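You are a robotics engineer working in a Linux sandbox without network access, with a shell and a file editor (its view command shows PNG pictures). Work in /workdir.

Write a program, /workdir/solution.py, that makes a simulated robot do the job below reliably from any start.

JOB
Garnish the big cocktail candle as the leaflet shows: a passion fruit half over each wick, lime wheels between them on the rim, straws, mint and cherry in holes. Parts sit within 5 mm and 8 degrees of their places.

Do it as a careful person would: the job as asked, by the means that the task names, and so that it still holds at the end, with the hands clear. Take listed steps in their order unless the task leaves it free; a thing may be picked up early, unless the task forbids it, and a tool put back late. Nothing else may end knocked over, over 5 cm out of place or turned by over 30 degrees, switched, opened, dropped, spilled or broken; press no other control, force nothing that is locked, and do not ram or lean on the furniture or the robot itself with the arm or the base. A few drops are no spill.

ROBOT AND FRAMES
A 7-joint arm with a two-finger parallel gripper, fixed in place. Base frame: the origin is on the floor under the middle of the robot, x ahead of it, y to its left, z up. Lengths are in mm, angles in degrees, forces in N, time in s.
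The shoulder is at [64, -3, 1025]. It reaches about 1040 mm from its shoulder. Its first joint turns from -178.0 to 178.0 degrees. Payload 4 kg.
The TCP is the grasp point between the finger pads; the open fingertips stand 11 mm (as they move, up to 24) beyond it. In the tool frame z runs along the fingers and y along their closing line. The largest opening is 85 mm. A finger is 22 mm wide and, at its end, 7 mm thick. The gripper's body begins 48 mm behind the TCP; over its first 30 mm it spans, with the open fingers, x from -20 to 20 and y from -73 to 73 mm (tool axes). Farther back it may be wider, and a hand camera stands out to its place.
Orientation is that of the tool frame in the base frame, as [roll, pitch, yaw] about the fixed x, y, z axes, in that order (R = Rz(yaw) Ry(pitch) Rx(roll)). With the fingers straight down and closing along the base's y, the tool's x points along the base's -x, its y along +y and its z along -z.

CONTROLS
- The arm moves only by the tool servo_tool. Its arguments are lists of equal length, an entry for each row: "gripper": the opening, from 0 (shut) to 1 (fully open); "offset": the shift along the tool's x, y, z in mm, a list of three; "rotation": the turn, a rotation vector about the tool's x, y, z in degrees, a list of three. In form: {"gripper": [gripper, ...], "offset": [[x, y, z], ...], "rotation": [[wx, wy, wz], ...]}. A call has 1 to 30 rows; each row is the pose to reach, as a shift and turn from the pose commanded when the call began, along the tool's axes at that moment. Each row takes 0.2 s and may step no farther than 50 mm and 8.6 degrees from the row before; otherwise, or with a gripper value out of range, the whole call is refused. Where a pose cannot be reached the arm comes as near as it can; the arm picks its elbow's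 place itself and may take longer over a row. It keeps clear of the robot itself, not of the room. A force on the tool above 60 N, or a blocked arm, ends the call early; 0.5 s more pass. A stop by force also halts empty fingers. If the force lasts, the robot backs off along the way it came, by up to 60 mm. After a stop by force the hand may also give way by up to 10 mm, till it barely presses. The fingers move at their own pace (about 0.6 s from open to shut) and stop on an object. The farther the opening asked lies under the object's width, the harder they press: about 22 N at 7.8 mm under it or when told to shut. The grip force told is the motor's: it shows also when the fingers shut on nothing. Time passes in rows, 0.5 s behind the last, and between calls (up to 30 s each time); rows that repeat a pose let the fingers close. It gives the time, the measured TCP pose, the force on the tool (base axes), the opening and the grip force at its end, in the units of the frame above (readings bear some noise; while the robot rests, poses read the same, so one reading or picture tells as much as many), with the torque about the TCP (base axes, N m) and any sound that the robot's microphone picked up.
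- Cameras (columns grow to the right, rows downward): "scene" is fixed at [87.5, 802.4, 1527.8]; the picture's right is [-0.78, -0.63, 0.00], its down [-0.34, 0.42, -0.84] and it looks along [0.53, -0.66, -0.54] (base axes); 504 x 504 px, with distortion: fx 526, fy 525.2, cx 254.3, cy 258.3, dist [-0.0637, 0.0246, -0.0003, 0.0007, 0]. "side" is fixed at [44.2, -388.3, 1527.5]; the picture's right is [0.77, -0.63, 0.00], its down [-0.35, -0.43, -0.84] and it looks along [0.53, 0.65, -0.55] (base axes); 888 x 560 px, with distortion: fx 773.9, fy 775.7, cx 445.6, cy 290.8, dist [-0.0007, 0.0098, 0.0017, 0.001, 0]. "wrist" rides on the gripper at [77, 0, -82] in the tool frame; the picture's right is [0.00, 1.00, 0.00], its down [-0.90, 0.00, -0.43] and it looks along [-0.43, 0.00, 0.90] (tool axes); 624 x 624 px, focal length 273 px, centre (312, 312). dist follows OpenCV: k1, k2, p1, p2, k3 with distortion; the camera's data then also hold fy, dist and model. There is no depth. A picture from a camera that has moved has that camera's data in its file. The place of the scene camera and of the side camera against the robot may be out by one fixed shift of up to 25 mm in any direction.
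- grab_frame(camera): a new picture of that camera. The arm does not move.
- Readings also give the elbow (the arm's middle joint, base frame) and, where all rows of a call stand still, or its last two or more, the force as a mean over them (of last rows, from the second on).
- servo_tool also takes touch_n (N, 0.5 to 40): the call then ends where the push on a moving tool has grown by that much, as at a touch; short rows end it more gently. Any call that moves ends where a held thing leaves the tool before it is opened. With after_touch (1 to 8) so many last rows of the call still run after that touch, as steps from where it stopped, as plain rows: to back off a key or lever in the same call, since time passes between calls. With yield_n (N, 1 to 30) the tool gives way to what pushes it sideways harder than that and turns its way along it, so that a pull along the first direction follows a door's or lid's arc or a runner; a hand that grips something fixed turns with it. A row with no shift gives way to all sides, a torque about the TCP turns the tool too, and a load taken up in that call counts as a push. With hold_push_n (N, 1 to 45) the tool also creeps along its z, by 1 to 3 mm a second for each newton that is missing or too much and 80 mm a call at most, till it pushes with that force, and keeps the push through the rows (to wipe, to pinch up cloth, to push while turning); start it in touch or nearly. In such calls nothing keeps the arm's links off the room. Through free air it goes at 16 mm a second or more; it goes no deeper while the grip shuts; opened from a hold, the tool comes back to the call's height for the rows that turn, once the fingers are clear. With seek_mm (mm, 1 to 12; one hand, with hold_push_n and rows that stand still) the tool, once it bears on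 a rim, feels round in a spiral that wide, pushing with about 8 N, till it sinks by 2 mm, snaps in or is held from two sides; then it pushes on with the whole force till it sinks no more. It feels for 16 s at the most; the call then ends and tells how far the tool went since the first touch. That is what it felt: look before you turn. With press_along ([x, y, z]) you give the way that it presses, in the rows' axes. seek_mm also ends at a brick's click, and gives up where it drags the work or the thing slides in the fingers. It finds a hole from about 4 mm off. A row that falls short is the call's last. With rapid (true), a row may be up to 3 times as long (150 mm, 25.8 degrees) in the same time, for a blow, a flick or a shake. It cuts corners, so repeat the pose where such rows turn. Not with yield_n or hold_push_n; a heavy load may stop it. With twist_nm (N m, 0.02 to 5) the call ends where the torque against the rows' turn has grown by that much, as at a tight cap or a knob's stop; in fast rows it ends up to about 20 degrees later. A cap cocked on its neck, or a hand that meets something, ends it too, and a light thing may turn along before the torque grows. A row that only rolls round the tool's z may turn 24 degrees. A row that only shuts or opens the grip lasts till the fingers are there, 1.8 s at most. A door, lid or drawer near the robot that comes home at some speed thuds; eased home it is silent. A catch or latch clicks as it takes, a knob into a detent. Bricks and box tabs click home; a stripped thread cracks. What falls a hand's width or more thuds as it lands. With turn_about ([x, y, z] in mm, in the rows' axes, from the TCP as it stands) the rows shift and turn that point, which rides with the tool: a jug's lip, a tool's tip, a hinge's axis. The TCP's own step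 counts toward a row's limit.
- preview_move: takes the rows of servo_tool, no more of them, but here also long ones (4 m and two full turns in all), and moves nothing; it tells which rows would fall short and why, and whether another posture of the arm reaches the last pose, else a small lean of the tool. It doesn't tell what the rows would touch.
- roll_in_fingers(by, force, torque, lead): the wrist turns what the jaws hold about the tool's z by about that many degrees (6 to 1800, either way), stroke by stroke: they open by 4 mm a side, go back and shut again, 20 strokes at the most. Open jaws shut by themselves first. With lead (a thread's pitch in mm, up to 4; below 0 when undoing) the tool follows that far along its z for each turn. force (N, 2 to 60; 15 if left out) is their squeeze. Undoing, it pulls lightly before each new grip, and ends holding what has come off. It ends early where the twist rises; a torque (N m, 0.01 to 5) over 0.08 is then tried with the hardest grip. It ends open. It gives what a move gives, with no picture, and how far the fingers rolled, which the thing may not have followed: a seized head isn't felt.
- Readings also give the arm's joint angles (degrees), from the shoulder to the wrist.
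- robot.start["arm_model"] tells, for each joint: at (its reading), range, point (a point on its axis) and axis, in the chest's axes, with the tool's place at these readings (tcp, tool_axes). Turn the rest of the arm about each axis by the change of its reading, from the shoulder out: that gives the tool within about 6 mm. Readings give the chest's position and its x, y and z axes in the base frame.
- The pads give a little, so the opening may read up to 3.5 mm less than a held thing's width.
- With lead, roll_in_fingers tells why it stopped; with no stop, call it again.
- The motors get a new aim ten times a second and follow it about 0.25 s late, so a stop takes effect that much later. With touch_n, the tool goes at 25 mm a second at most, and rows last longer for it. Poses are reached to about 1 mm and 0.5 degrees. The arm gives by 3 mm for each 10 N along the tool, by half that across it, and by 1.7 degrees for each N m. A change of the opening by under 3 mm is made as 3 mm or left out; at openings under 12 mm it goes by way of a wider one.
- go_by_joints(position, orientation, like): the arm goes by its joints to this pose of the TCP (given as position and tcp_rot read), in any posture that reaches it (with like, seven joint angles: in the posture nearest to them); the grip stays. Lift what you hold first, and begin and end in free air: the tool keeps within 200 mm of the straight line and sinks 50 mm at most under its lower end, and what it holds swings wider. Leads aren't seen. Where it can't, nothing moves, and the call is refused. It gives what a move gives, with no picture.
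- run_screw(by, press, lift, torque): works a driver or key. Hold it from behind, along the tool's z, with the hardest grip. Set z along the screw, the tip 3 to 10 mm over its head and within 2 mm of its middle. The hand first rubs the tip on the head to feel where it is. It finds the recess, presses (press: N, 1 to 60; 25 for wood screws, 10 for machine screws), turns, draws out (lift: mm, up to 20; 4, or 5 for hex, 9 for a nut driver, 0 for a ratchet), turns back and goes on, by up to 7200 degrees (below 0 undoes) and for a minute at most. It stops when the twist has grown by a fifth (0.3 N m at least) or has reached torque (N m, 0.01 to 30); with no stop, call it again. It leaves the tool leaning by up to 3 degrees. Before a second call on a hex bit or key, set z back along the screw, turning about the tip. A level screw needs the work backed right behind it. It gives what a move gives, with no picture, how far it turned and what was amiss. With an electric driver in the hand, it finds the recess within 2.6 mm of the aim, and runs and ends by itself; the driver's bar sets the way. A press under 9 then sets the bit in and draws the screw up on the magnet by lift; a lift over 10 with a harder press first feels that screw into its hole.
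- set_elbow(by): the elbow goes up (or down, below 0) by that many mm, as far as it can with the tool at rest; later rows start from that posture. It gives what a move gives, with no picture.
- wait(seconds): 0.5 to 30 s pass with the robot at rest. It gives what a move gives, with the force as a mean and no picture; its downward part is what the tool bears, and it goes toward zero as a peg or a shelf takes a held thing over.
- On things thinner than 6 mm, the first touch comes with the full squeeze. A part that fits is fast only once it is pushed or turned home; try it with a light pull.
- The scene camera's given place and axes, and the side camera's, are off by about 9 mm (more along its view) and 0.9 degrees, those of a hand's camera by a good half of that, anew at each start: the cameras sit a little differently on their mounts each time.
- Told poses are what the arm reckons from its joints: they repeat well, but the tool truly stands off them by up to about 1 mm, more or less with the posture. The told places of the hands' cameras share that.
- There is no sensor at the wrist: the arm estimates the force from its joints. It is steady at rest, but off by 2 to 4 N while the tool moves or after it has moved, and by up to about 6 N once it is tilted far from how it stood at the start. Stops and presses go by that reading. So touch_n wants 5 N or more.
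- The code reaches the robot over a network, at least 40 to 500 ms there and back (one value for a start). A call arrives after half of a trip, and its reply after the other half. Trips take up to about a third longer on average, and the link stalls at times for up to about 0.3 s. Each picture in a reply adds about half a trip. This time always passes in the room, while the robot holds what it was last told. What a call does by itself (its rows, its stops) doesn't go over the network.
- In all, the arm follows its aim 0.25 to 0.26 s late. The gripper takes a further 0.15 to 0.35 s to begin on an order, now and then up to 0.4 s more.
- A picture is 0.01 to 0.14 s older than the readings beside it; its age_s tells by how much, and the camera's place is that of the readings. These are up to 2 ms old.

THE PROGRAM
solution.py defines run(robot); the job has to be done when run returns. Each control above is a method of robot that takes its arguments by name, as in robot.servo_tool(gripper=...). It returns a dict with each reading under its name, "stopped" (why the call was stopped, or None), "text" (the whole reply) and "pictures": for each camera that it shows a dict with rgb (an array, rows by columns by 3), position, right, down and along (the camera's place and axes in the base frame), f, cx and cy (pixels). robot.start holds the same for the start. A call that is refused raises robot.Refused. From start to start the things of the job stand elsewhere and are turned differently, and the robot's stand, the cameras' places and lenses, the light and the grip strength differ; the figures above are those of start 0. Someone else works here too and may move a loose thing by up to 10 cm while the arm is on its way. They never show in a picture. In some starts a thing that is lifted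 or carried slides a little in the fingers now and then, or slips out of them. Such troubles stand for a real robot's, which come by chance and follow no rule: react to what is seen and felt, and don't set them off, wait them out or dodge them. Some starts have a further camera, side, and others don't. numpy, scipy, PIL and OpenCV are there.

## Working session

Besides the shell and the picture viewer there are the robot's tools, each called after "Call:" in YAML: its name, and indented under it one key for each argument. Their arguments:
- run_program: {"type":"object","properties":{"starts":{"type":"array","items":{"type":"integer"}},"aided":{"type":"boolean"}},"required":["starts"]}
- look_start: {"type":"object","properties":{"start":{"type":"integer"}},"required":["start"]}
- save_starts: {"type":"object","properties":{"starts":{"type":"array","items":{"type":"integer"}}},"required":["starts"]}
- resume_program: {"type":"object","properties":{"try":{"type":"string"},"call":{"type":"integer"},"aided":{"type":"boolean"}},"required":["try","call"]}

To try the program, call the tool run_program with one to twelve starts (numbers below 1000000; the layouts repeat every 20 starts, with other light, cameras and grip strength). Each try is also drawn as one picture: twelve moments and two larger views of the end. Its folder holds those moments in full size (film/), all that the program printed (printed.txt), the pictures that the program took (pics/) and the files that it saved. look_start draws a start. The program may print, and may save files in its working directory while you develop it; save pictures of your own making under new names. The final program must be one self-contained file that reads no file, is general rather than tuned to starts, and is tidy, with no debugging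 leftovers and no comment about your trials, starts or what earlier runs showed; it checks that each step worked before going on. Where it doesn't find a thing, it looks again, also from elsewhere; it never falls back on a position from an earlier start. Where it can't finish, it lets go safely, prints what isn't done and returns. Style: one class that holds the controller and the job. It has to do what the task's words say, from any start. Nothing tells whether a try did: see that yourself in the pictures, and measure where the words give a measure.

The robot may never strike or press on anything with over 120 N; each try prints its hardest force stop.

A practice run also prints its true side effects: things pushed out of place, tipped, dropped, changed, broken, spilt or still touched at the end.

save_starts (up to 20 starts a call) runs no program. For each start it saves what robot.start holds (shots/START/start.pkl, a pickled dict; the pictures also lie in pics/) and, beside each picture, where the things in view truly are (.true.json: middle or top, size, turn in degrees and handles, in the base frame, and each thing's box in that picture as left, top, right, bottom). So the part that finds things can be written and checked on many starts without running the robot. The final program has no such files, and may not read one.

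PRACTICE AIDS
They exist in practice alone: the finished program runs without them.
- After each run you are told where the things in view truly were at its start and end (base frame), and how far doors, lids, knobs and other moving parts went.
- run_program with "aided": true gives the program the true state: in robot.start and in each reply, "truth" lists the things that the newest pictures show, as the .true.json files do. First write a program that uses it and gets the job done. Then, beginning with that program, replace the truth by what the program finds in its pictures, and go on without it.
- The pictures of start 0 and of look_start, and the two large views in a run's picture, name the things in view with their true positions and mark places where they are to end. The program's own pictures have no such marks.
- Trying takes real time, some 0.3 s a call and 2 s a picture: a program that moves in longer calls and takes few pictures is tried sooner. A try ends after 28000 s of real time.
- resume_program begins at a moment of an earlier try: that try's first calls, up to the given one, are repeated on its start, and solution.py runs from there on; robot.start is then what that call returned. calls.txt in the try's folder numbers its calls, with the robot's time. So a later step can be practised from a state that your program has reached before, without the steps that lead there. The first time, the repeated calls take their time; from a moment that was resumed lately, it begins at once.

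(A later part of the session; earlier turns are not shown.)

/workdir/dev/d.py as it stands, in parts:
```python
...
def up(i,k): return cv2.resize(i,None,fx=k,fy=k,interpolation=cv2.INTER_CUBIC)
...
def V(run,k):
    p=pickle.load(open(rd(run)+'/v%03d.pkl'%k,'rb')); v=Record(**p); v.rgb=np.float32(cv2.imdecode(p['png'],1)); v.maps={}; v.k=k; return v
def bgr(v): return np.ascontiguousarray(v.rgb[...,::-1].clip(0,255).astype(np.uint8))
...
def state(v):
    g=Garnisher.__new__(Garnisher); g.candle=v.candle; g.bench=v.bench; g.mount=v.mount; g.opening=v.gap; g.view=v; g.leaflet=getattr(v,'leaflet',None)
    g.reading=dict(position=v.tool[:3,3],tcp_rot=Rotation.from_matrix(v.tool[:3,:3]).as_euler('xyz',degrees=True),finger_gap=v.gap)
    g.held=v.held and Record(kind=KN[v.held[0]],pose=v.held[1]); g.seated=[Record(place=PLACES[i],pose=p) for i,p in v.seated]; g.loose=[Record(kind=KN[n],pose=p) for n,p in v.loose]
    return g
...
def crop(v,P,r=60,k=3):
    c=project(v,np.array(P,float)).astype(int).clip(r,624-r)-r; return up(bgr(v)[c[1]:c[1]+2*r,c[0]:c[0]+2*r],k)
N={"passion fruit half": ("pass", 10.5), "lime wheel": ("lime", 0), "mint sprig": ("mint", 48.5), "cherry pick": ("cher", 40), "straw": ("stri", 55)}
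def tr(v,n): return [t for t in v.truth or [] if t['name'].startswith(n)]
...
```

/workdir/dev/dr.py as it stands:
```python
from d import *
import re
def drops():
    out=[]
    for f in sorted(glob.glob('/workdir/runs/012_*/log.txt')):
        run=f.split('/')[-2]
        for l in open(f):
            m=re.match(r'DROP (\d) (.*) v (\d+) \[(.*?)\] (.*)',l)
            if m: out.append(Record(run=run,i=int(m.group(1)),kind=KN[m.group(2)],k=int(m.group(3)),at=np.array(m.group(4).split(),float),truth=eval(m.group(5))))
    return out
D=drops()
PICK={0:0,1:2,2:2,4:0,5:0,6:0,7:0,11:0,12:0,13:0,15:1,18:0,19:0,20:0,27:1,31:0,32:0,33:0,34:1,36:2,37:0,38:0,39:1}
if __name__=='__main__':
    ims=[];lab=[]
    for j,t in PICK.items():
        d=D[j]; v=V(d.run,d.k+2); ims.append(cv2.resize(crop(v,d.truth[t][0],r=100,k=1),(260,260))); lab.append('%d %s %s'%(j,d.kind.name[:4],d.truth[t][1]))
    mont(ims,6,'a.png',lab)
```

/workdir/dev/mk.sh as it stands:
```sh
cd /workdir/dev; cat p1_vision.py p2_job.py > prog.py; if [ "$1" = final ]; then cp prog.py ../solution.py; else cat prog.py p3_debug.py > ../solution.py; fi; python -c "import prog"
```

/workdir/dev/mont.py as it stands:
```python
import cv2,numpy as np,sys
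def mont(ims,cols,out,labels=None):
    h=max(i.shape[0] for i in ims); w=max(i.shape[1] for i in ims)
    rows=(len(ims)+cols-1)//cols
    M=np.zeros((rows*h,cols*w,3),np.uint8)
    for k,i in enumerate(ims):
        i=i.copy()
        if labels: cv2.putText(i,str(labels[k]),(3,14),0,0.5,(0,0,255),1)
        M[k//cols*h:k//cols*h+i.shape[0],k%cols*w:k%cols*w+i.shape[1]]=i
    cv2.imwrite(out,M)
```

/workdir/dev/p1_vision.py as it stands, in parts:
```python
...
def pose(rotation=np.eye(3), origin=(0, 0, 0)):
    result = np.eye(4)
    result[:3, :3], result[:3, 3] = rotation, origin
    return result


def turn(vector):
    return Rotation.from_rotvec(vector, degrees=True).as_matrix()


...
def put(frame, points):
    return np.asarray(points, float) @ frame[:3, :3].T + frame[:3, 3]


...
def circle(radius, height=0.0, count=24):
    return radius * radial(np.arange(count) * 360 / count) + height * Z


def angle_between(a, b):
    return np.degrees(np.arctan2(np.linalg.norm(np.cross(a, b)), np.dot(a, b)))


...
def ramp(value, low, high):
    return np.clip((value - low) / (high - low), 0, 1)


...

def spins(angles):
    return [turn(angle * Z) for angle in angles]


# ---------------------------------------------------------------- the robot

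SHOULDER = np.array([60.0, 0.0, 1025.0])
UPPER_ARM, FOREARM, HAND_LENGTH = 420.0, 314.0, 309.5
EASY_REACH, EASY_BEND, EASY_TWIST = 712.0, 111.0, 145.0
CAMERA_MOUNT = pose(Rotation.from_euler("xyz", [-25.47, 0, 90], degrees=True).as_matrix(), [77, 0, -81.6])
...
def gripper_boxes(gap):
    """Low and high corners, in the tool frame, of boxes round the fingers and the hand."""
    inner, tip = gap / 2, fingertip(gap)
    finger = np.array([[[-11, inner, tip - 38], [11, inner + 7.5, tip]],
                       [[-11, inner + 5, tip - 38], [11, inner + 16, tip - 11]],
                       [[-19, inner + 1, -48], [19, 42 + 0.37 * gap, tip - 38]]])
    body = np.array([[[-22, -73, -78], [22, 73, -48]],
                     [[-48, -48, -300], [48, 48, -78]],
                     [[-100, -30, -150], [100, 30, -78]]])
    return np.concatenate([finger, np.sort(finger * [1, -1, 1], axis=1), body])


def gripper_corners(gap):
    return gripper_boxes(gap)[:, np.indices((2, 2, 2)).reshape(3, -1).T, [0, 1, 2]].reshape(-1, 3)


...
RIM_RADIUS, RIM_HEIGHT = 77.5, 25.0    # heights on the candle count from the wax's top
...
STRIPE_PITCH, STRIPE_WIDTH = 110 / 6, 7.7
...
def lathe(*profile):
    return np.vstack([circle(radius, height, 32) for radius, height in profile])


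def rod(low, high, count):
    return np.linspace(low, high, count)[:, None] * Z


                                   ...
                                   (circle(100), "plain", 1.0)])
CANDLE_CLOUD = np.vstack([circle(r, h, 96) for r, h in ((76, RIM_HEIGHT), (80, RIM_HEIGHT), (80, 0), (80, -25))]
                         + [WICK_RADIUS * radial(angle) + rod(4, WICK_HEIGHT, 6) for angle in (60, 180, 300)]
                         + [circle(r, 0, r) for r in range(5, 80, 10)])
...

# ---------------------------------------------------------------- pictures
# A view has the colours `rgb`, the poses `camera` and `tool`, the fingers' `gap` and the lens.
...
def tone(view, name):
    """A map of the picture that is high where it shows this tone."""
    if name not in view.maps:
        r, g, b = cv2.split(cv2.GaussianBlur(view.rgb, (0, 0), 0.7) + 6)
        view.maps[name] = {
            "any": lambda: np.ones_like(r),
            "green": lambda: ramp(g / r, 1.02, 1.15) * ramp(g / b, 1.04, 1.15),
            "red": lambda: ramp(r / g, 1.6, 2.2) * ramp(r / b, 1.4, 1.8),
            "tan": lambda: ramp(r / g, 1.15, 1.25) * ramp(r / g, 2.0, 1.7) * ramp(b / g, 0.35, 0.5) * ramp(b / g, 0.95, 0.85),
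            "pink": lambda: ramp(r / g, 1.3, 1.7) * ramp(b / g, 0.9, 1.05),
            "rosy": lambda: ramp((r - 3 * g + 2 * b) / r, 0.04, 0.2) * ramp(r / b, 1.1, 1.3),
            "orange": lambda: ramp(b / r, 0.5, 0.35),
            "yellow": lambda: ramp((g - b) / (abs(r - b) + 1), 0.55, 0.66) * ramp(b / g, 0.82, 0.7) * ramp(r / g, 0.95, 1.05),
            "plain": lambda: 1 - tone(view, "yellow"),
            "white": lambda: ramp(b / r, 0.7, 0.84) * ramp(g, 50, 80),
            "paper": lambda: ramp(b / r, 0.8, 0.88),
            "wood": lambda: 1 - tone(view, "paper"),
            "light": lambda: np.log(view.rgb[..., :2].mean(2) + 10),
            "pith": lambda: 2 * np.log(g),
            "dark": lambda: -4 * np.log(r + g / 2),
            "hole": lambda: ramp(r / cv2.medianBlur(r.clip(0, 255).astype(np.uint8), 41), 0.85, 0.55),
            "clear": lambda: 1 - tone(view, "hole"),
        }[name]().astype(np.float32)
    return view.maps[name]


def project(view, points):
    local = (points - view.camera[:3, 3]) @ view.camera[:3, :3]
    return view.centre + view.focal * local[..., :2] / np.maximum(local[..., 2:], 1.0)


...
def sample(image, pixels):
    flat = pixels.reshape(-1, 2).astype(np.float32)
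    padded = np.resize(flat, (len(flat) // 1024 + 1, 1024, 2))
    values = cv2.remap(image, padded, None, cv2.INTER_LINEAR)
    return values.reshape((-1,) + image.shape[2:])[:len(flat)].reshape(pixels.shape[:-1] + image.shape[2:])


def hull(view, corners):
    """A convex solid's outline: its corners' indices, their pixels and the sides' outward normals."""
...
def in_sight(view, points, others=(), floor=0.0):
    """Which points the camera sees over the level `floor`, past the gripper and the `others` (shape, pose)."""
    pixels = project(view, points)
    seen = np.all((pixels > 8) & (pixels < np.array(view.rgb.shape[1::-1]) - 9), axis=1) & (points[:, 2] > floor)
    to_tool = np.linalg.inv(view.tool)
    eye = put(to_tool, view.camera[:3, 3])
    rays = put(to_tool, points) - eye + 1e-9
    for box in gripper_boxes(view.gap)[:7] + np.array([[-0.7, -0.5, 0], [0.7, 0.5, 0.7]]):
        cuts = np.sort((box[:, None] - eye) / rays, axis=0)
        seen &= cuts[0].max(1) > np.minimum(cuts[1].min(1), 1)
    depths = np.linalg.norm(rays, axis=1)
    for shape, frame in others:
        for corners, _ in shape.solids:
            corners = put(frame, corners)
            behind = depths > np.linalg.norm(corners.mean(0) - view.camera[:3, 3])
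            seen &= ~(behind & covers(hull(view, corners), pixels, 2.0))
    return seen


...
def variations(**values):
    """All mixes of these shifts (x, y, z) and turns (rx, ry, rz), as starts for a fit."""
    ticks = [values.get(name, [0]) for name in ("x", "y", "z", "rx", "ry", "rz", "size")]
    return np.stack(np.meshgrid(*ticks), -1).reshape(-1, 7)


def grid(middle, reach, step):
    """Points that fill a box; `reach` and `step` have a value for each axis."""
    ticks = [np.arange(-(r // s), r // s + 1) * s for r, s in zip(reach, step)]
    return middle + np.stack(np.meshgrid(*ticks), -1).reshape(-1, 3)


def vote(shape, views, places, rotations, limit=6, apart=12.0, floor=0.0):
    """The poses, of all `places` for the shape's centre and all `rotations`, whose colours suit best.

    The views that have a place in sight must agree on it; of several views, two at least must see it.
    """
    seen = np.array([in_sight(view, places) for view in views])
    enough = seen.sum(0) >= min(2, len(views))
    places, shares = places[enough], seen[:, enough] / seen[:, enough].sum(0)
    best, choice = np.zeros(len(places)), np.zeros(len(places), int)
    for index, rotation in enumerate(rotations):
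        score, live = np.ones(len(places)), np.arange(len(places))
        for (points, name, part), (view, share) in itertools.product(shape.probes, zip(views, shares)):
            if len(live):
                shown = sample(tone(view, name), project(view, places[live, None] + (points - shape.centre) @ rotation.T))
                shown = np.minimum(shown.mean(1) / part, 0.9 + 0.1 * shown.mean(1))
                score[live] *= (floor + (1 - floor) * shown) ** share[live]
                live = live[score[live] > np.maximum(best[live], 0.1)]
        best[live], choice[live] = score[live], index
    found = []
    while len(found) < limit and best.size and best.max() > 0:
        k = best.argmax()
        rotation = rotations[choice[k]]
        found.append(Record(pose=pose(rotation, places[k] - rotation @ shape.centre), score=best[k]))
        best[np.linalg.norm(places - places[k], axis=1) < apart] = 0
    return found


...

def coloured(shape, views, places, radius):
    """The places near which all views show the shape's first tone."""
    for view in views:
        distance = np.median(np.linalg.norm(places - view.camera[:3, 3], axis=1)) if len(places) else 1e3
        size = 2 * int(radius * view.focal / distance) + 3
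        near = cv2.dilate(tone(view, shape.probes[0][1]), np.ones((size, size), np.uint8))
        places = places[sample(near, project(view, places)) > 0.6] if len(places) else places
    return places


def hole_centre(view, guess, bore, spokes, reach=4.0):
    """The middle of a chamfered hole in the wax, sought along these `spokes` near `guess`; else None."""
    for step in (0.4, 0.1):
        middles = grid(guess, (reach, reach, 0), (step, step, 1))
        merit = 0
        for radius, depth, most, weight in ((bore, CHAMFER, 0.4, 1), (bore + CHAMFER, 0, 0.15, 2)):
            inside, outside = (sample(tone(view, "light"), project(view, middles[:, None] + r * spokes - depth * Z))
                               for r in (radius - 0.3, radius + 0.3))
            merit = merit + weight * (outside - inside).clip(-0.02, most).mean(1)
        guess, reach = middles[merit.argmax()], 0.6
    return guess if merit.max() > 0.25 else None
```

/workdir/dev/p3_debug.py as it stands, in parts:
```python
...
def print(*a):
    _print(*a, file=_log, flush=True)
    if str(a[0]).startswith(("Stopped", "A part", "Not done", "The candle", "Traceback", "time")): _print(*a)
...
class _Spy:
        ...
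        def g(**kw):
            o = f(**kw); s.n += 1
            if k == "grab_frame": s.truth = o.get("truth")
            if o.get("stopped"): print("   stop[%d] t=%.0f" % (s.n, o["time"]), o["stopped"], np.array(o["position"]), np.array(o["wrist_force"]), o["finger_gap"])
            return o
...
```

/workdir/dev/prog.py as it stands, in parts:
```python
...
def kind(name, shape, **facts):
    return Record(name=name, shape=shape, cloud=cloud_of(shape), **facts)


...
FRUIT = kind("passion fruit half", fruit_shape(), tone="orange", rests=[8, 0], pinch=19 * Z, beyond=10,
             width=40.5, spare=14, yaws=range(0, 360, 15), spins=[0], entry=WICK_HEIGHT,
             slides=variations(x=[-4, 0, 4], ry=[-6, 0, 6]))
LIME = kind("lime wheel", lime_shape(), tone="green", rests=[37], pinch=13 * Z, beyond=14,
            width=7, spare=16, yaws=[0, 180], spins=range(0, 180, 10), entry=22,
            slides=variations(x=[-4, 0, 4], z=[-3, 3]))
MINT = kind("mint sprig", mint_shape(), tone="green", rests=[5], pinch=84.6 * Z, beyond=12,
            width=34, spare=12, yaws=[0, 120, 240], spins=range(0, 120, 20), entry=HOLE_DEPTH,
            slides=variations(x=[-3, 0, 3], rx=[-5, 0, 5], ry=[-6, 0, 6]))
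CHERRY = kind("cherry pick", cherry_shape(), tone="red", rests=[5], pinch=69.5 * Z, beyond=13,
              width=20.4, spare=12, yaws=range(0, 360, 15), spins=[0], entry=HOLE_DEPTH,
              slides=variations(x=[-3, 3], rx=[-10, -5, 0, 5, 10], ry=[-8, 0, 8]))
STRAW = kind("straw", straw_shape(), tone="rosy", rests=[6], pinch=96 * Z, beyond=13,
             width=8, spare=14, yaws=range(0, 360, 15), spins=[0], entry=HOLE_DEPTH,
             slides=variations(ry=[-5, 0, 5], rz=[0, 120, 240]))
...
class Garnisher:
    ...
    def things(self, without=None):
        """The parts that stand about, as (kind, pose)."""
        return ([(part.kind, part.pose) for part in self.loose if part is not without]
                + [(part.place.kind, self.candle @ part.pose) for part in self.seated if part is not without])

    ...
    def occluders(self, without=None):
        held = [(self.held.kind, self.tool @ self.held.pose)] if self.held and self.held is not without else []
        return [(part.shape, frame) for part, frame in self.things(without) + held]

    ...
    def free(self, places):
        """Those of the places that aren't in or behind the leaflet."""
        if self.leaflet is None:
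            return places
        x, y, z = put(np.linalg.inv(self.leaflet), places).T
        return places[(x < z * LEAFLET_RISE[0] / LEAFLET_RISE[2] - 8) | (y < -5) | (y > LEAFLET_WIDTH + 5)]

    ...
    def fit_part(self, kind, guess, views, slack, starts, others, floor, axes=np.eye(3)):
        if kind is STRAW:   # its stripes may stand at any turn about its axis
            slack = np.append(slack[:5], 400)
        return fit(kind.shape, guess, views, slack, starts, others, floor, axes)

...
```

View /workdir/dev/a.png

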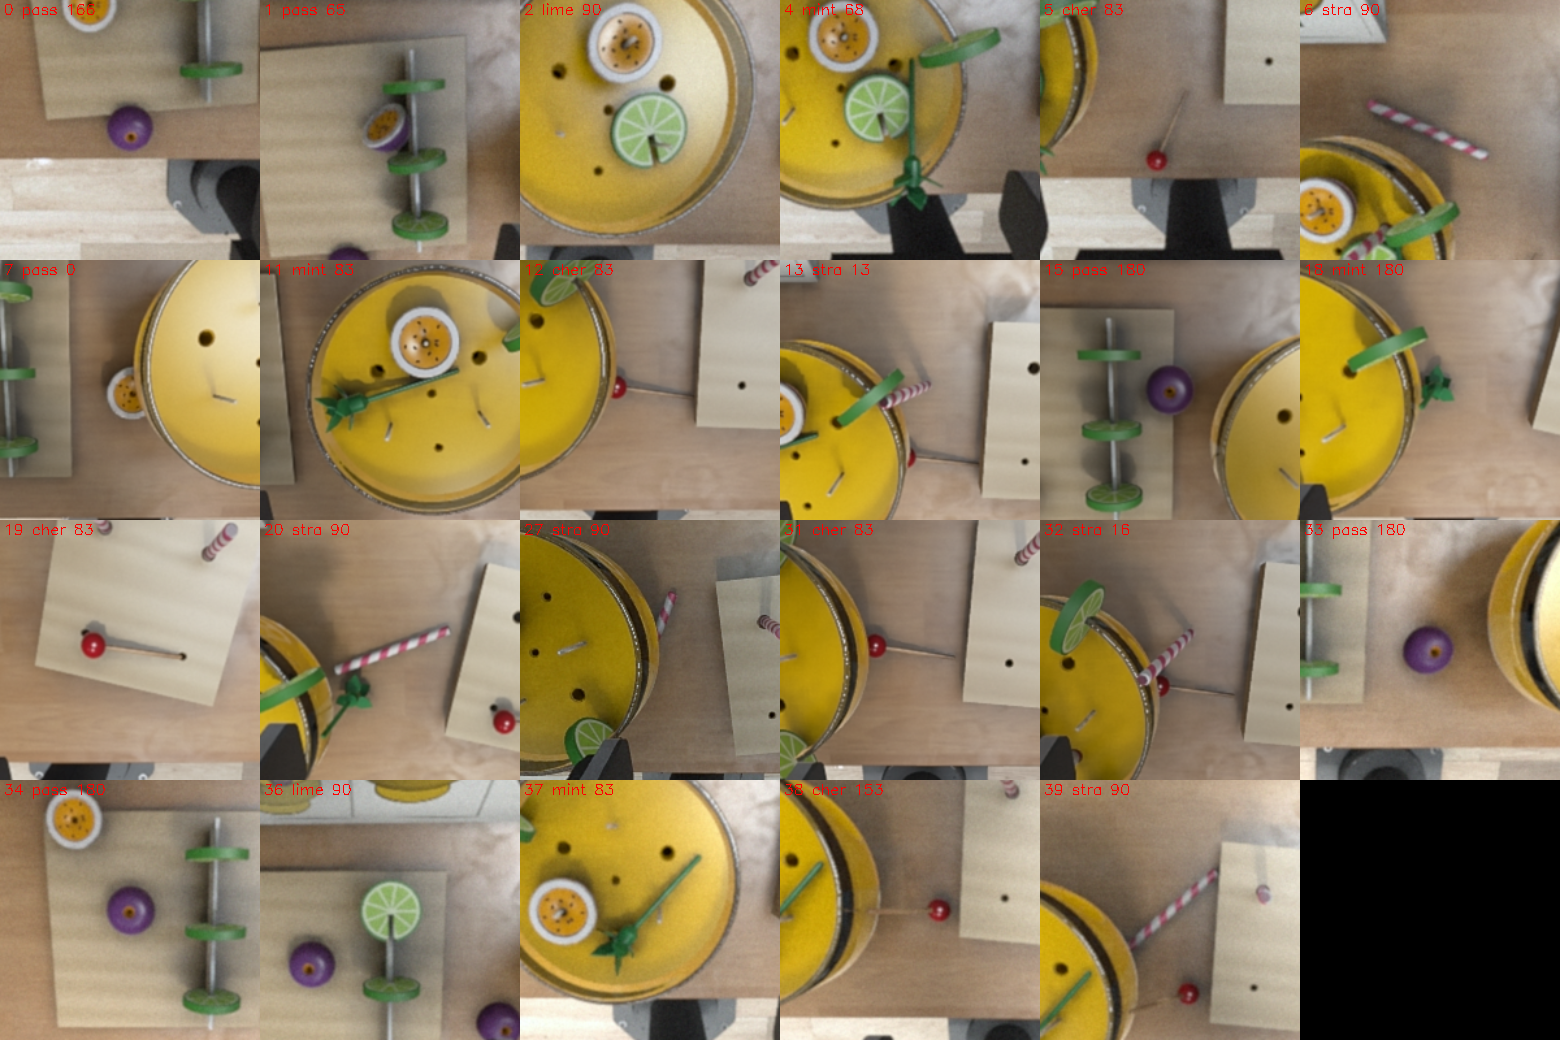

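```bash
cd /workdir/dev; sed -i 's|"rosy": lambda: .*|"rosy": lambda: ramp((r - 2 * g + b) / r, 0.08, 0.2) * ramp(b / g, 0.85, 0.95),|' p1_vision.py; sh mk.sh final; cat > t17.py <<'E'
from d import *
import json
ims=[]
for s,c in ((0,'side'),(0,'scene'),(3,'side'),(5,'scene'),(7,'scene'),(11,'scene')):
    try: st=pickle.load(open('/workdir/shots/%d/start.pkl'%s,'rb')); p=st['pictures'][c]
    except Exception as e: print(s,c,e); continue
    T=pose(Rotation.from_euler('xyz',st['tcp_rot'],degrees=True).as_matrix(),st['position'])
    v=Record(camera=pose(np.array([p['right'],p['down'],p['along']]).T,p['position']),focal=p['f'],centre=np.array([p['cx'],p['cy']]),rgb=np.float32(p['rgb']))
    c0=project(v,put(T,[0,0,-80])); r=100; k=2.5
    o=(c0-r).astype(int).clip(0,np.array(v.rgb.shape[1::-1])-2*r); im=up(bgr(v)[o[1]:o[1]+2*r,o[0]:o[0]+2*r],k)
    for b in gripper_corners(85).reshape(-1,8,3)[[8]]:
        u=(project(v,put(T,b))-o)*k
        for i in range(8):
            for j in (1,2,4):
                if not i&j: cv2.line(im,tuple(u[i].astype(int).tolist()),tuple(u[i|j].astype(int).tolist()),(0,255,0),1)
    cv2.circle(im,tuple(((project(v,put(T,[77,0,-82]))-o)*k).astype(int).tolist()),4,(0,0,255),-1)
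    ims.append(im)
mont(ims,3,'a.png')
E
python t17.py
```

```text
(no output)
```

View /workdir/dev/a.png

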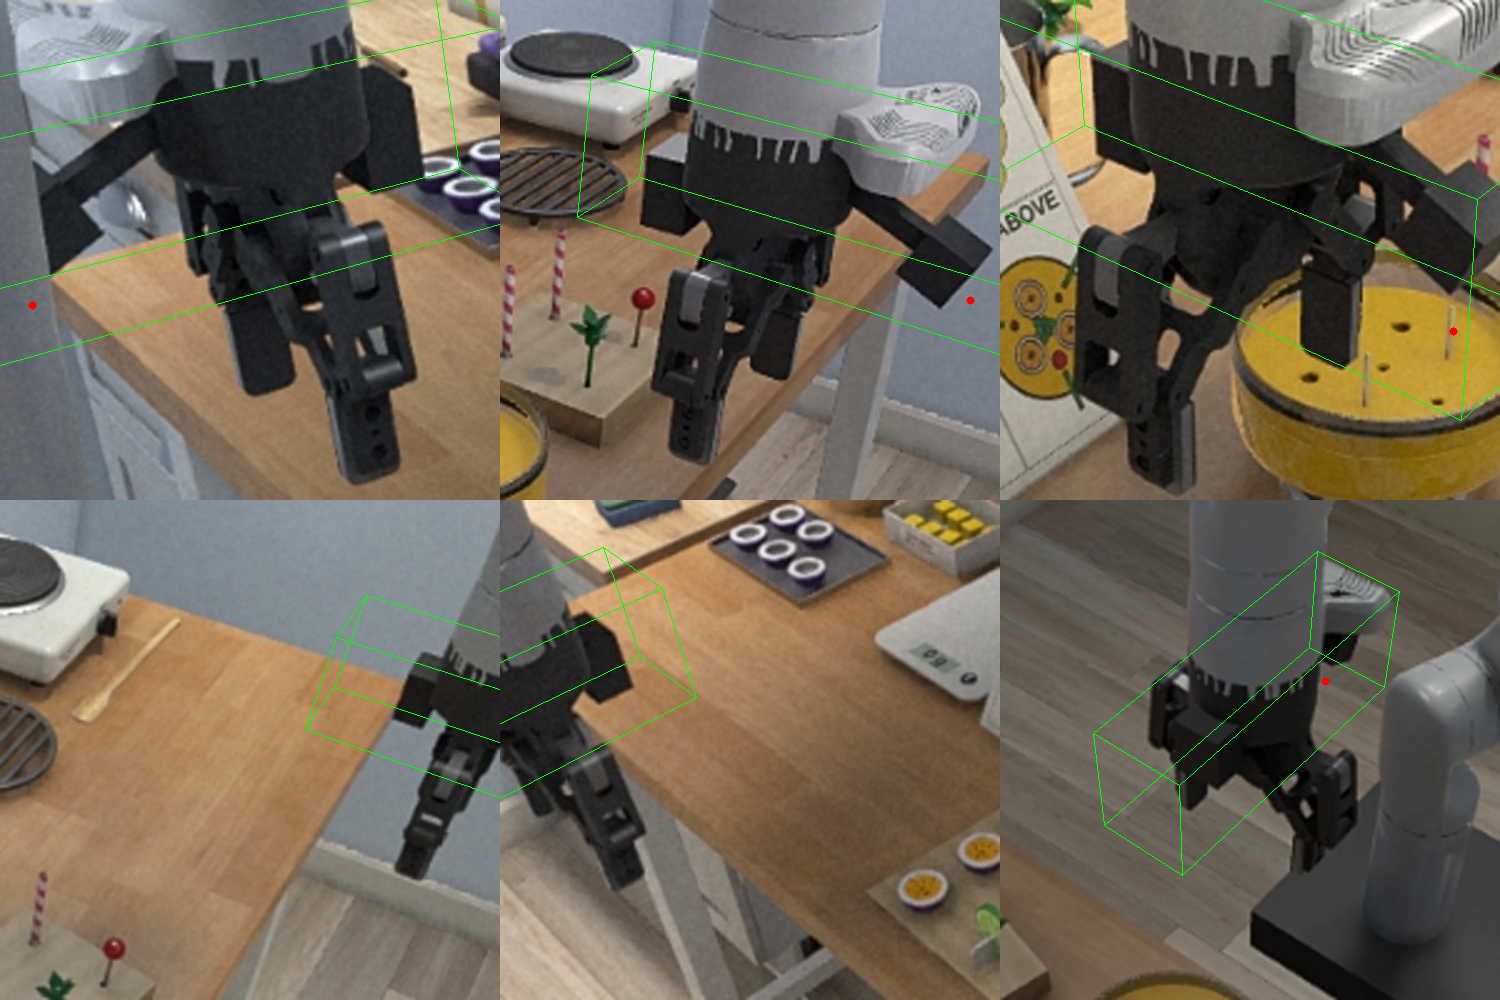

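```bash
cd /workdir/dev; cp p1_vision.py p1_v2.py; cp p2_job.py p2_v2.py; python - <<'E'
import re
s=open('p1_vision.py').read()
s=s.replace('''                     [[-100, -30, -150], [100, 30, -78]]])''','''                     [[-62, -30, -150], [100, 30, -78]],
                     [[0, -48, -185], [92, 48, -135]]])''')
s=s.replace('''            behind = depths > np.linalg.norm(corners.mean(0) - view.camera[:3, 3])
''','''            behind = (depths > np.linalg.norm(corners.mean(0) - view.camera[:3, 3])) & (points[:, 2] < corners[:, 2].max())
''')
s=s.replace('''            "orange": lambda''','''            "purple": lambda: ramp(b / g, 1.15, 1.35) * ramp(r / g, 1.1, 1.25) * ramp(r / b, 1.35, 1.15),
            "thin": lambda: ramp(abs(g / cv2.medianBlur(g.clip(0, 255).astype(np.uint8), 11) - 1), 0.02, 0.12),
            "gap": lambda: 1 - tone(view, "green"),
            "orange": lambda''')
s=s.replace('''def spins(angles):
    return [turn(angle * Z) for angle in angles]
''','''def spins(angles):
    return [turn(angle * Z) for angle in angles]


def tumbles(step, least=0, most=180):
    """Rotations, about `step` degrees apart, that tilt the z axis every way by `least` to `most` degrees."""
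    tilts = np.degrees(np.arccos(np.linspace(1, -1, int(4 * np.pi / np.radians(step) ** 2))))
    return [turn(137.5 * k * Z) @ turn(tilt * Y) for k, tilt in enumerate(tilts) if least <= tilt <= most]
''')
open('p1_vision.py','w').write(s)
E
sh mk.sh final; cat > t18.py <<'E'
from dr import *
import ba
E
grep -n "BOWL\|bowl" *.py | head -8; python - <<'E'
from dr import *
# bowl profile: overlay circles on side views
ims=[]
for j,k in ((38,0),(38,3),(33,0)):
    d=D[j]; v=V(d.run,d.k+k); c=project(v,v.candle[:3,3]-30*Z).astype(int).clip(130,494)-130; im=up(bgr(v)[c[1]:c[1]+260,c[0]:c[0]+260],2)
    for r,h in ((80,25),(80,0),(77,-25),(68,-50),(50,-70),(40,-78)):
        for q in project(v,put(v.candle,circle(r,h,72))): cv2.circle(im,tuple(((q-c+.5)*2).astype(int).tolist()),1,(255,0,0),-1)
    ims.append(im)
import json
for s,cn in ((0,'side'),(3,'side'),(5,'scene')):
    st=pickle.load(open('/workdir/shots/%d/start.pkl'%s,'rb')); p=st['pictures'][cn]
    t=json.load(open(glob.glob('/workdir/shots/%d/pics/*%s.true.json'%(s,cn))[0])); t=t if isinstance(t,list) else list(t.values())[0]
    b=[x for x in t if x['name'].startswith('big')][0]; print(b)
    bx=[x for k_,x in b.items() if 'box' in k_][0]; cx,cy=(bx[0]+bx[2])//2,(bx[1]+bx[3])//2; r=86
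    ims.append(up(np.ascontiguousarray(p['rgb'][int(cy)-r:int(cy)+r,int(cx)-r:int(cx)+r,::-1]),3))
mont(ims,3,'a.png')
E
```

```text
p1_old.py:127:    bowl = lathe((9.5, 0), (15, 3.5), (18.5, 8), (20.3, 13), (21, 18.5), (20.9, 20.7))
p1_old.py:128:    return Record(solids=[(bowl, "any")], centre=14 * Z,
p1_v2.py:165:    bowl = lathe((9.5, 0), (15, 3.5), (18.5, 8), (20.3, 13), (21, 18.5), (20.9, 20.7))
p1_v2.py:166:    return Record(solids=[(bowl, "any")], centre=14 * Z,
p1_vision.py:172:    bowl = lathe((9.5, 0), (15, 3.5), (18.5, 8), (20.3, 13), (21, 18.5), (20.9, 20.7))
p1_vision.py:173:    return Record(solids=[(bowl, "any")], centre=14 * Z,
prog.py:172:    bowl = lathe((9.5, 0), (15, 3.5), (18.5, 8), (20.3, 13), (21, 18.5), (20.9, 20.7))
prog.py:173:    return Record(solids=[(bowl, "any")], centre=14 * Z,Traceback (most recent call last):
  File "<stdin>", line 13, in <module>
TypeError: 'float' object is not iterable
```

View /workdir/dev/a.png

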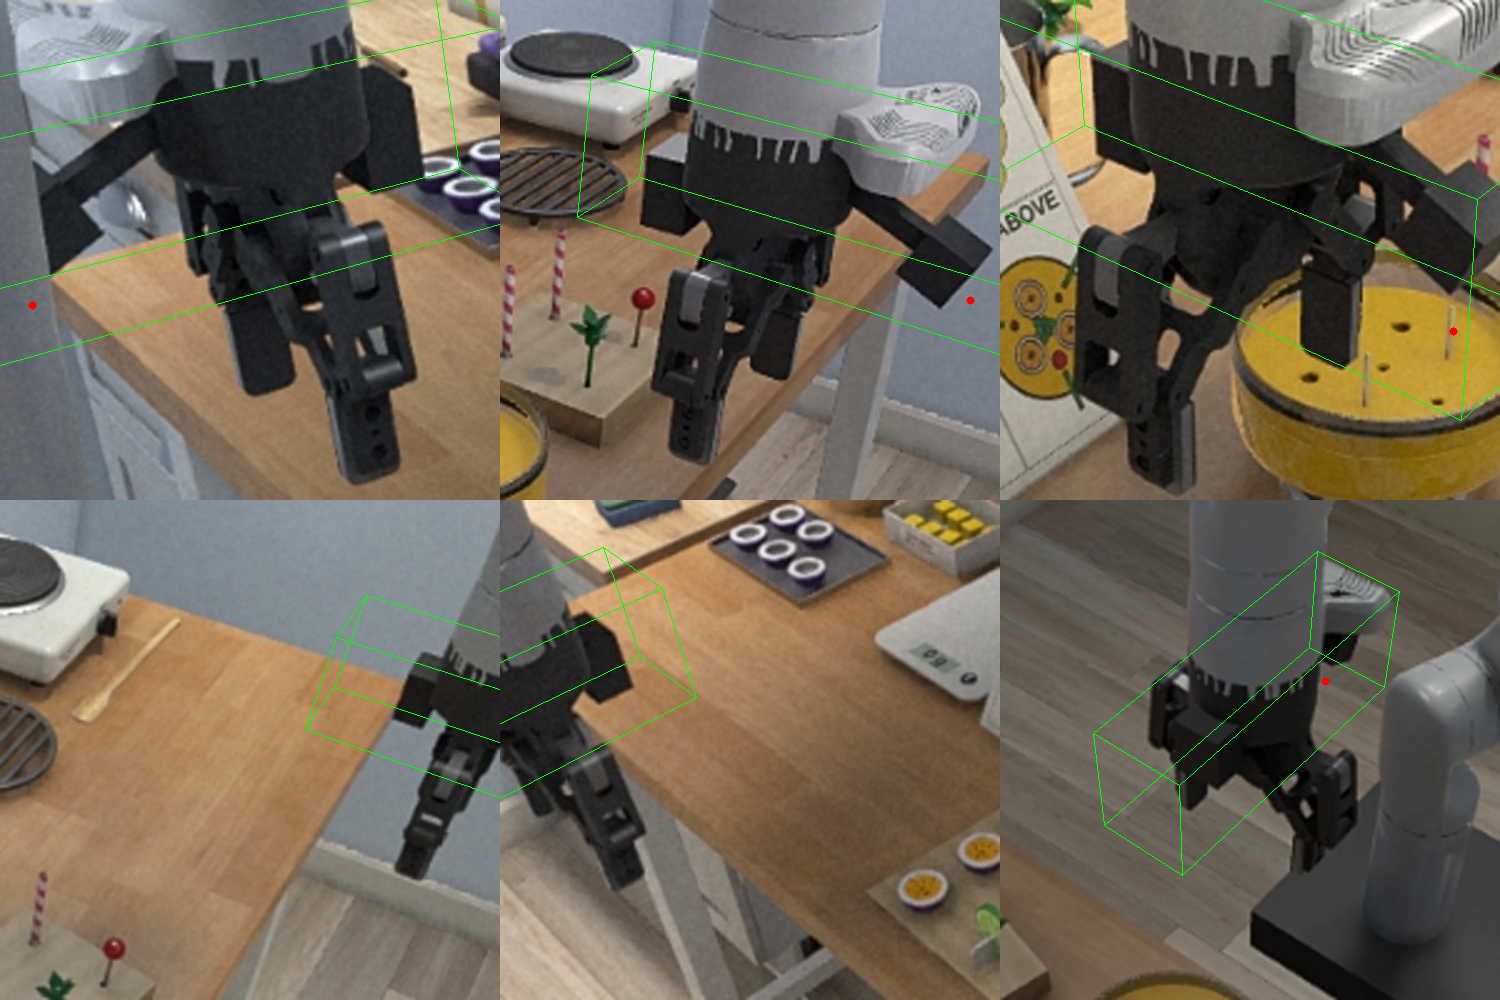

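```bash
cd /workdir/dev; python - <<'E' &&  echo ok
from dr import *
ims=[]
for s in (0,3):
    st=pickle.load(open('/workdir/shots/%d/start.pkl'%s,'rb')); p=st['pictures']['side']
    v=Record(camera=pose(np.array([p['right'],p['down'],p['along']]).T,p['position']),focal=p['f'],centre=np.array([p['cx'],p['cy']]),rgb=np.float32(p['rgb']))
    t=tr(V('008_start%d'%s,5),'big')[0]; C=np.array(t['centre'][:2]+[978.]); c=project(v,C-25*Z).astype(int)-100; im=up(bgr(v)[c[1]:c[1]+200,c[0]:c[0]+200],2.5)
    for r,h in ((80,25),(80,0),(80,-30),(70,-60),(50,-78)):
        for q in project(v,C+circle(r,h,72)): cv2.circle(im,tuple(((q-c+.5)*2.5).astype(int).tolist()),1,(255,0,0),-1)
    ims.append(im)
d=D[38]; v=V(d.run,d.k); c=project(v,v.candle[:3,3]-30*Z).astype(int).clip(125,499)-125; im=up(bgr(v)[c[1]:c[1]+250,c[0]:c[0]+250],2)
for r,h in ((80,25),(80,0),(80,-30),(70,-60),(50,-78)):
    for q in project(v,put(v.candle,circle(r,h,72))): cv2.circle(im,tuple(((q-c+.5)*2).astype(int).tolist()),1,(255,0,0),-1)
mont(ims+[im],3,'b.png')
E
```

```text
ok
```

View /workdir/dev/b.png

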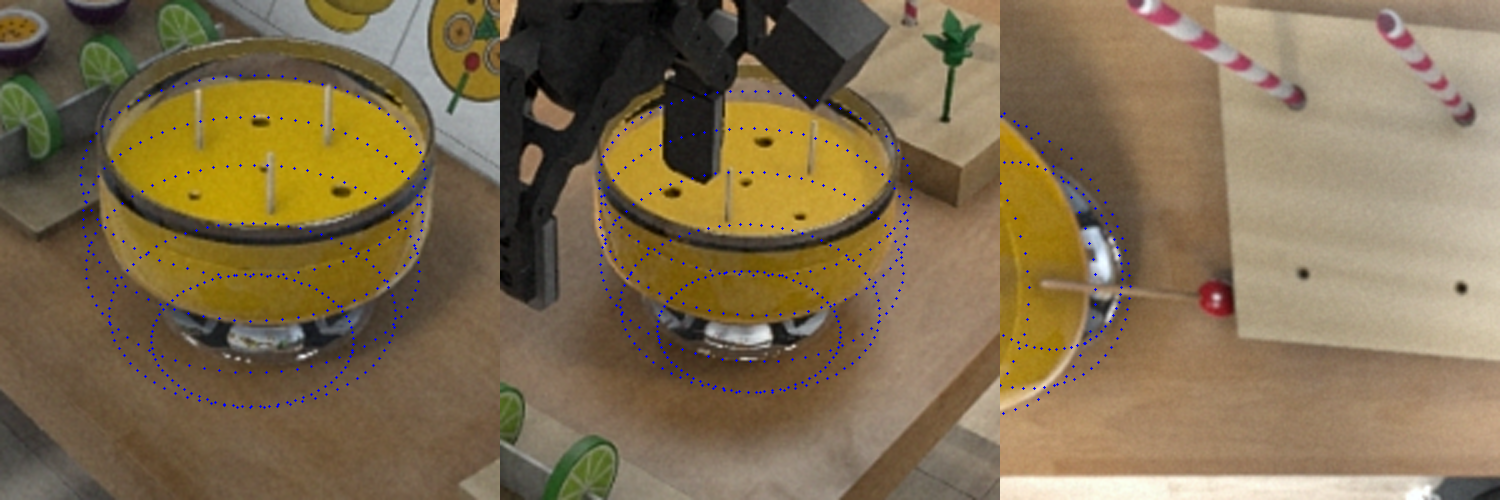

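```bash
cd /workdir/dev; python - <<'E'
s=open('p1_vision.py').read()
s=s.replace('''CANDLE_CLOUD = np.vstack([circle(r, h, 96) for r, h in ((76, RIM_HEIGHT), (80, RIM_HEIGHT), (80, 0), (80, -25))]
''','''BOWL = Record(solids=[(lathe((60, -42), (78, -20), (80, 0)), "any")])
CANDLE_CLOUD = np.vstack([circle(r, h, 96) for r, h in ((76, RIM_HEIGHT), (80, RIM_HEIGHT), (80, 12), (80, 0), (80, -12),
                                                        (79, -24), (66, -40), (55, -74))]
''')
s=s.replace('''def vote(shape, views, places, rotations, limit=6, apart=12.0, floor=0.0):''','''def vote(shape, views, places, rotations, limit=6, apart=12.0, floor=0.0, others=()):''')
s=s.replace('''    seen = np.array([in_sight(view, places) for view in views])
    enough''','''    seen = np.array([in_sight(view, places, others) for view in views])
    enough''')
a=s.index('def coloured('); b=s.index('def hole_centre')
s=s[:a]+'''def coloured(views, name, places, others, limit=700):
    """Those of the places round which the tone shows most, in all views that see them and in two at least."""
    shown = np.array([sample(cv2.blur(tone(view, name), (5, 5)), project(view, places)) for view in views])
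    likely = (shown > 0.25).sum(0) >= 2
    places, shown = places[likely], shown[:, likely]
    seen = np.array([in_sight(view, places, others) for view in views])
    score = np.where(seen, shown, 1).min(0) * (seen.sum(0) >= 2)
    return places[np.argsort(-score)[:min(limit, np.sum(score > 0.25))]]


def paint_out(view, name, things):
    """Take these things (shape, pose) out of the view's map of a tone."""
    for shape, frame in things:
        for corners, _ in shape.solids:
            outline = hull(view, put(frame, corners)).pixels.round().astype(np.int32)
            cv2.fillConvexPoly(tone(view, name), outline, 0)
            cv2.polylines(tone(view, name), [outline], True, 0, 5)


'''+s[b:]
open('p1_vision.py','w').write(s)
E
sh mk.sh final; cat > t18.py <<'E'
from dr import *
def look(centre,rotations,*probes): return Record(centre=centre*Z,rotations=rotations,probes=list(probes))
LOOKS={FRUIT.name:[look(19,tumbles(20,0,70),*FRUIT.shape.probes[::-1]), look(10,tumbles(25,85),(np.vstack([circle(10,4,8),circle(17,13,12)]),"purple",0.9))],
 LIME.name:[look(0,[r@turn(90*X) for r in tumbles(12,0,90)],(circle(22,0,20)[:,[0,2,1]],"green",1.0),(circle(30,0,12)[:,[0,2,1]],"gap",1.0))],
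 MINT.name:[look(78,[r@s for r in tumbles(9) for s in spins([0,40,80])],(rod(10,66,10),"green",0.7),*MINT.shape.probes)],
 CHERRY.name:[look(69.5,tumbles(5),*CHERRY.shape.probes,(rod(3,56,14),"thin",0.7))],
 STRAW.name:[look(55,tumbles(5,0,90),*[(rod(low,low+2*STRIPE_PITCH,12),"rosy",0.6) for low in (0,37,73)])]}
def find(g,kind,views,near,dbg=False):
    others=g.occluders()+[(BOWL,g.candle)]
    known=[(p.shape,f) for p,f in g.things() if p is not FRUIT or kind is FRUIT]
    room=g.free(grid(np.append(near[:2],g.bench+64),(150,150,60),(3,3,3)))
    found=[]
    for lk in LOOKS[kind.name]:
        name=lk.probes[0][1]
        for v in views: paint_out(v,name,known)
        places=coloured(views,name,room,others)
        if not len(places): continue
        for one in vote(lk,views,places,lk.rotations,limit=4,apart=5,floor=0.1,others=others):
            f=g.fit_part(kind,one.pose,views,[4,4,4,8,8,8],variations(rz=[0,120,240]) if kind is STRAW else (0,),others,0,one.pose[:3,:3]); f.vote=one.score; found.append(f)
    if dbg:
        for f in found: print('    %.2f %.2f %.0f'%(f.vote,f.score,f.merit),put(f.pose,N[kind.name][1]*Z),angle_between(f.pose[:3,2],Z))
    return max(found,key=lambda f:f.score*f.vote,default=None)
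if __name__=='__main__':
  ims=[];lab=[]
  for j in ([int(a) for a in sys.argv[1:]] or range(len(D))):
    d=D[j]; vs=[V(d.run,d.k+i) for i in range(4)]; g=state(vs[0]); g.held=None; t=time.time()
    f=find(g,d.kind,vs,d.at,len(sys.argv)>1); t=time.time()-t
    if f is None: print(j,d.kind.name[:4],'none'); continue
    mid=put(f.pose,N[d.kind.name][1]*Z); T=min(d.truth,key=lambda t:np.linalg.norm(t[0]-mid)); tl=angle_between(f.pose[:3,2],Z) if d.kind is not LIME else 90-min(angle_between(f.pose[:3,1],Z),angle_between(f.pose[:3,1],-Z))
    print(j,d.kind.name[:4],'%.0fs vote %.2f fit %.2f'%(t,f.vote,f.score),(mid-T[0]).round(),'tilt %.0f/%d'%(tl,T[1]),'' if j not in PICK or T is d.truth[PICK[j]] else 'WRONG')
E
python t18.py
```

```text
0 pass 1s vote 1.00 fit 0.50 [ 7.  6. -8.] tilt 85/166 
1 pass 1s vote 1.00 fit 0.49 [ 8. -1. -3.] tilt 91/166 WRONG
2 lime 1s vote 0.60 fit 0.47 [  1.  -3. -13.] tilt 52/90 
3 lime 1s vote 0.61 fit 0.62 [ -2.   2. -12.] tilt 61/90 
4 mint 2s vote 0.95 fit 0.12 [  7.  31. -74.] tilt 7/68 
5 cher 2s vote 0.78 fit 0.58 [-32.  18. -30.] tilt 12/83 
6 stra 2s vote 0.86 fit 0.72 [-0.  1.  1.] tilt 90/90 
7 pass 2s vote 0.70 fit 0.84 [-2. -0. -2.] tilt 1/0 
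8 pass 1s vote 0.97 fit 0.88 [-1.  0. -2.] tilt 1/0 
9 lime 1s vote 0.59 fit 0.95 [-2. -0. -1.] tilt 0/0 
10 lime 1s vote 0.59 fit 0.94 [-1.  0. -2.] tilt 0/0 
11 mint 3s vote 0.74 fit 0.77 [-1. -0. -6.] tilt 82/83 
12 cher 2s vote 0.89 fit 0.65 [  8.  35. -29.] tilt 10/83 
13 stra 1s vote 0.92 fit 0.77 [-1. -1. -8.] tilt 13/13 
14 pass 1s vote 0.97 fit 0.91 [0. 1. 0.] tilt 1/0 
15 pass 3s vote 0.95 fit 0.53 [ 4.  8. -6.] tilt 104/180 
16 lime 1s vote 0.65 fit 0.83 [ 1.  1. -0.] tilt 1/4 
17 lime 1s vote 0.60 fit 0.94 [1. 0. 0.] tilt 0/0 
18 mint 2s vote 0.92 fit 0.84 [-2.  0.  2.] tilt 179/180 
19 cher 3s vote 0.79 fit 0.37 [0. 0. 1.] tilt 84/83 
20 stra 2s vote 0.82 fit 0.66 [ 2. -0. 22.] tilt 0/0 WRONG
21 pass 1s vote 0.90 fit 0.87 [1. 0. 2.] tilt 1/0 
22 pass 1s vote 0.97 fit 0.88 [1. 1. 2.] tilt 2/0 
23 lime 1s vote 0.43 fit 0.23 [184. -66.  49.] tilt 13/2 
24 lime 1s vote 0.63 fit 0.87 [0. 1. 2.] tilt 1/0 
25 mint 1s vote 0.40 fit 0.10 [328. 293. 989.] tilt 22/83 
26 cher none
27 stra 1s vote 0.44 fit 0.60 [ 8. -3.  2.] tilt 89/90 
28 pass 2s vote 0.98 fit 0.86 [-0. -0. -1.] tilt 0/0 
29 pass 1s vote 0.97 fit 0.89 [-0. -0. -0.] tilt 1/0 
30 mint none
31 cher 2s vote 0.89 fit 0.70 [  6.  40. -29.] tilt 18/83 
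32 stra 1s vote 0.92 fit 0.84 [-1.  1.  4.] tilt 16/16 
33 pass 1s vote 0.99 fit 0.80 [-1.  6. -2.] tilt 133/180 
34 pass 1s vote 0.99 fit 0.52 [ 1.  9. -2.] tilt 106/180 WRONG
35 lime none
36 lime 1s vote 0.62 fit 0.39 [-3. -1.  3.] tilt 48/90 
37 mint 2s vote 0.71 fit 0.71 [ 1. -0. -2.] tilt 83/83 
38 cher 2s vote 0.59 fit 0.72 [ -0.  -2. -54.] tilt 23/153 
39 stra 2s vote 0.61 fit 0.67 [-1.  3.  0.] tilt 90/90 
```

```bash
cd /workdir/dev; python - <<'E' &&  echo ok
from dr import *
ims=[]
for j,k,t in ((5,2,0),(12,0,0),(19,2,0),(31,0,0),(38,2,0),(2,2,2),(36,2,2)):
    d=D[j]; v=V(d.run,d.k+k); P=d.truth[t][0]; ims.append(crop(v,P,r=44,k=2.5))
for j,k,t in ((5,2,0),(12,0,0),(19,2,0),(31,0,0),(38,2,0),(2,2,2),(36,2,2)):
    d=D[j]; v=V(d.run,d.k+k); P=d.truth[t][0]; m=tone(v,'thin' if d.kind is CHERRY else 'green'); v.rgb=np.dstack([m*255]*3); ims.append(crop(v,P,r=44,k=2.5))
for j,k,t in ((5,2,0),(12,0,0),(19,2,0),(31,0,0),(38,2,0),(2,2,2),(36,2,2)):
    d=D[j]; v=V(d.run,d.k+k); P=d.truth[t][0]; r,g,b=cv2.split(cv2.GaussianBlur(v.rgb,(0,0),0.7)+6)
    m=tone(v,'tan') if d.kind is CHERRY else ramp(g/r,0.97,1.08)*ramp(g/b,1.02,1.1); v.rgb=np.dstack([m*255]*3); ims.append(crop(v,P,r=44,k=2.5))
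mont(ims,7,'b.png')
E
```

```text
ok
```

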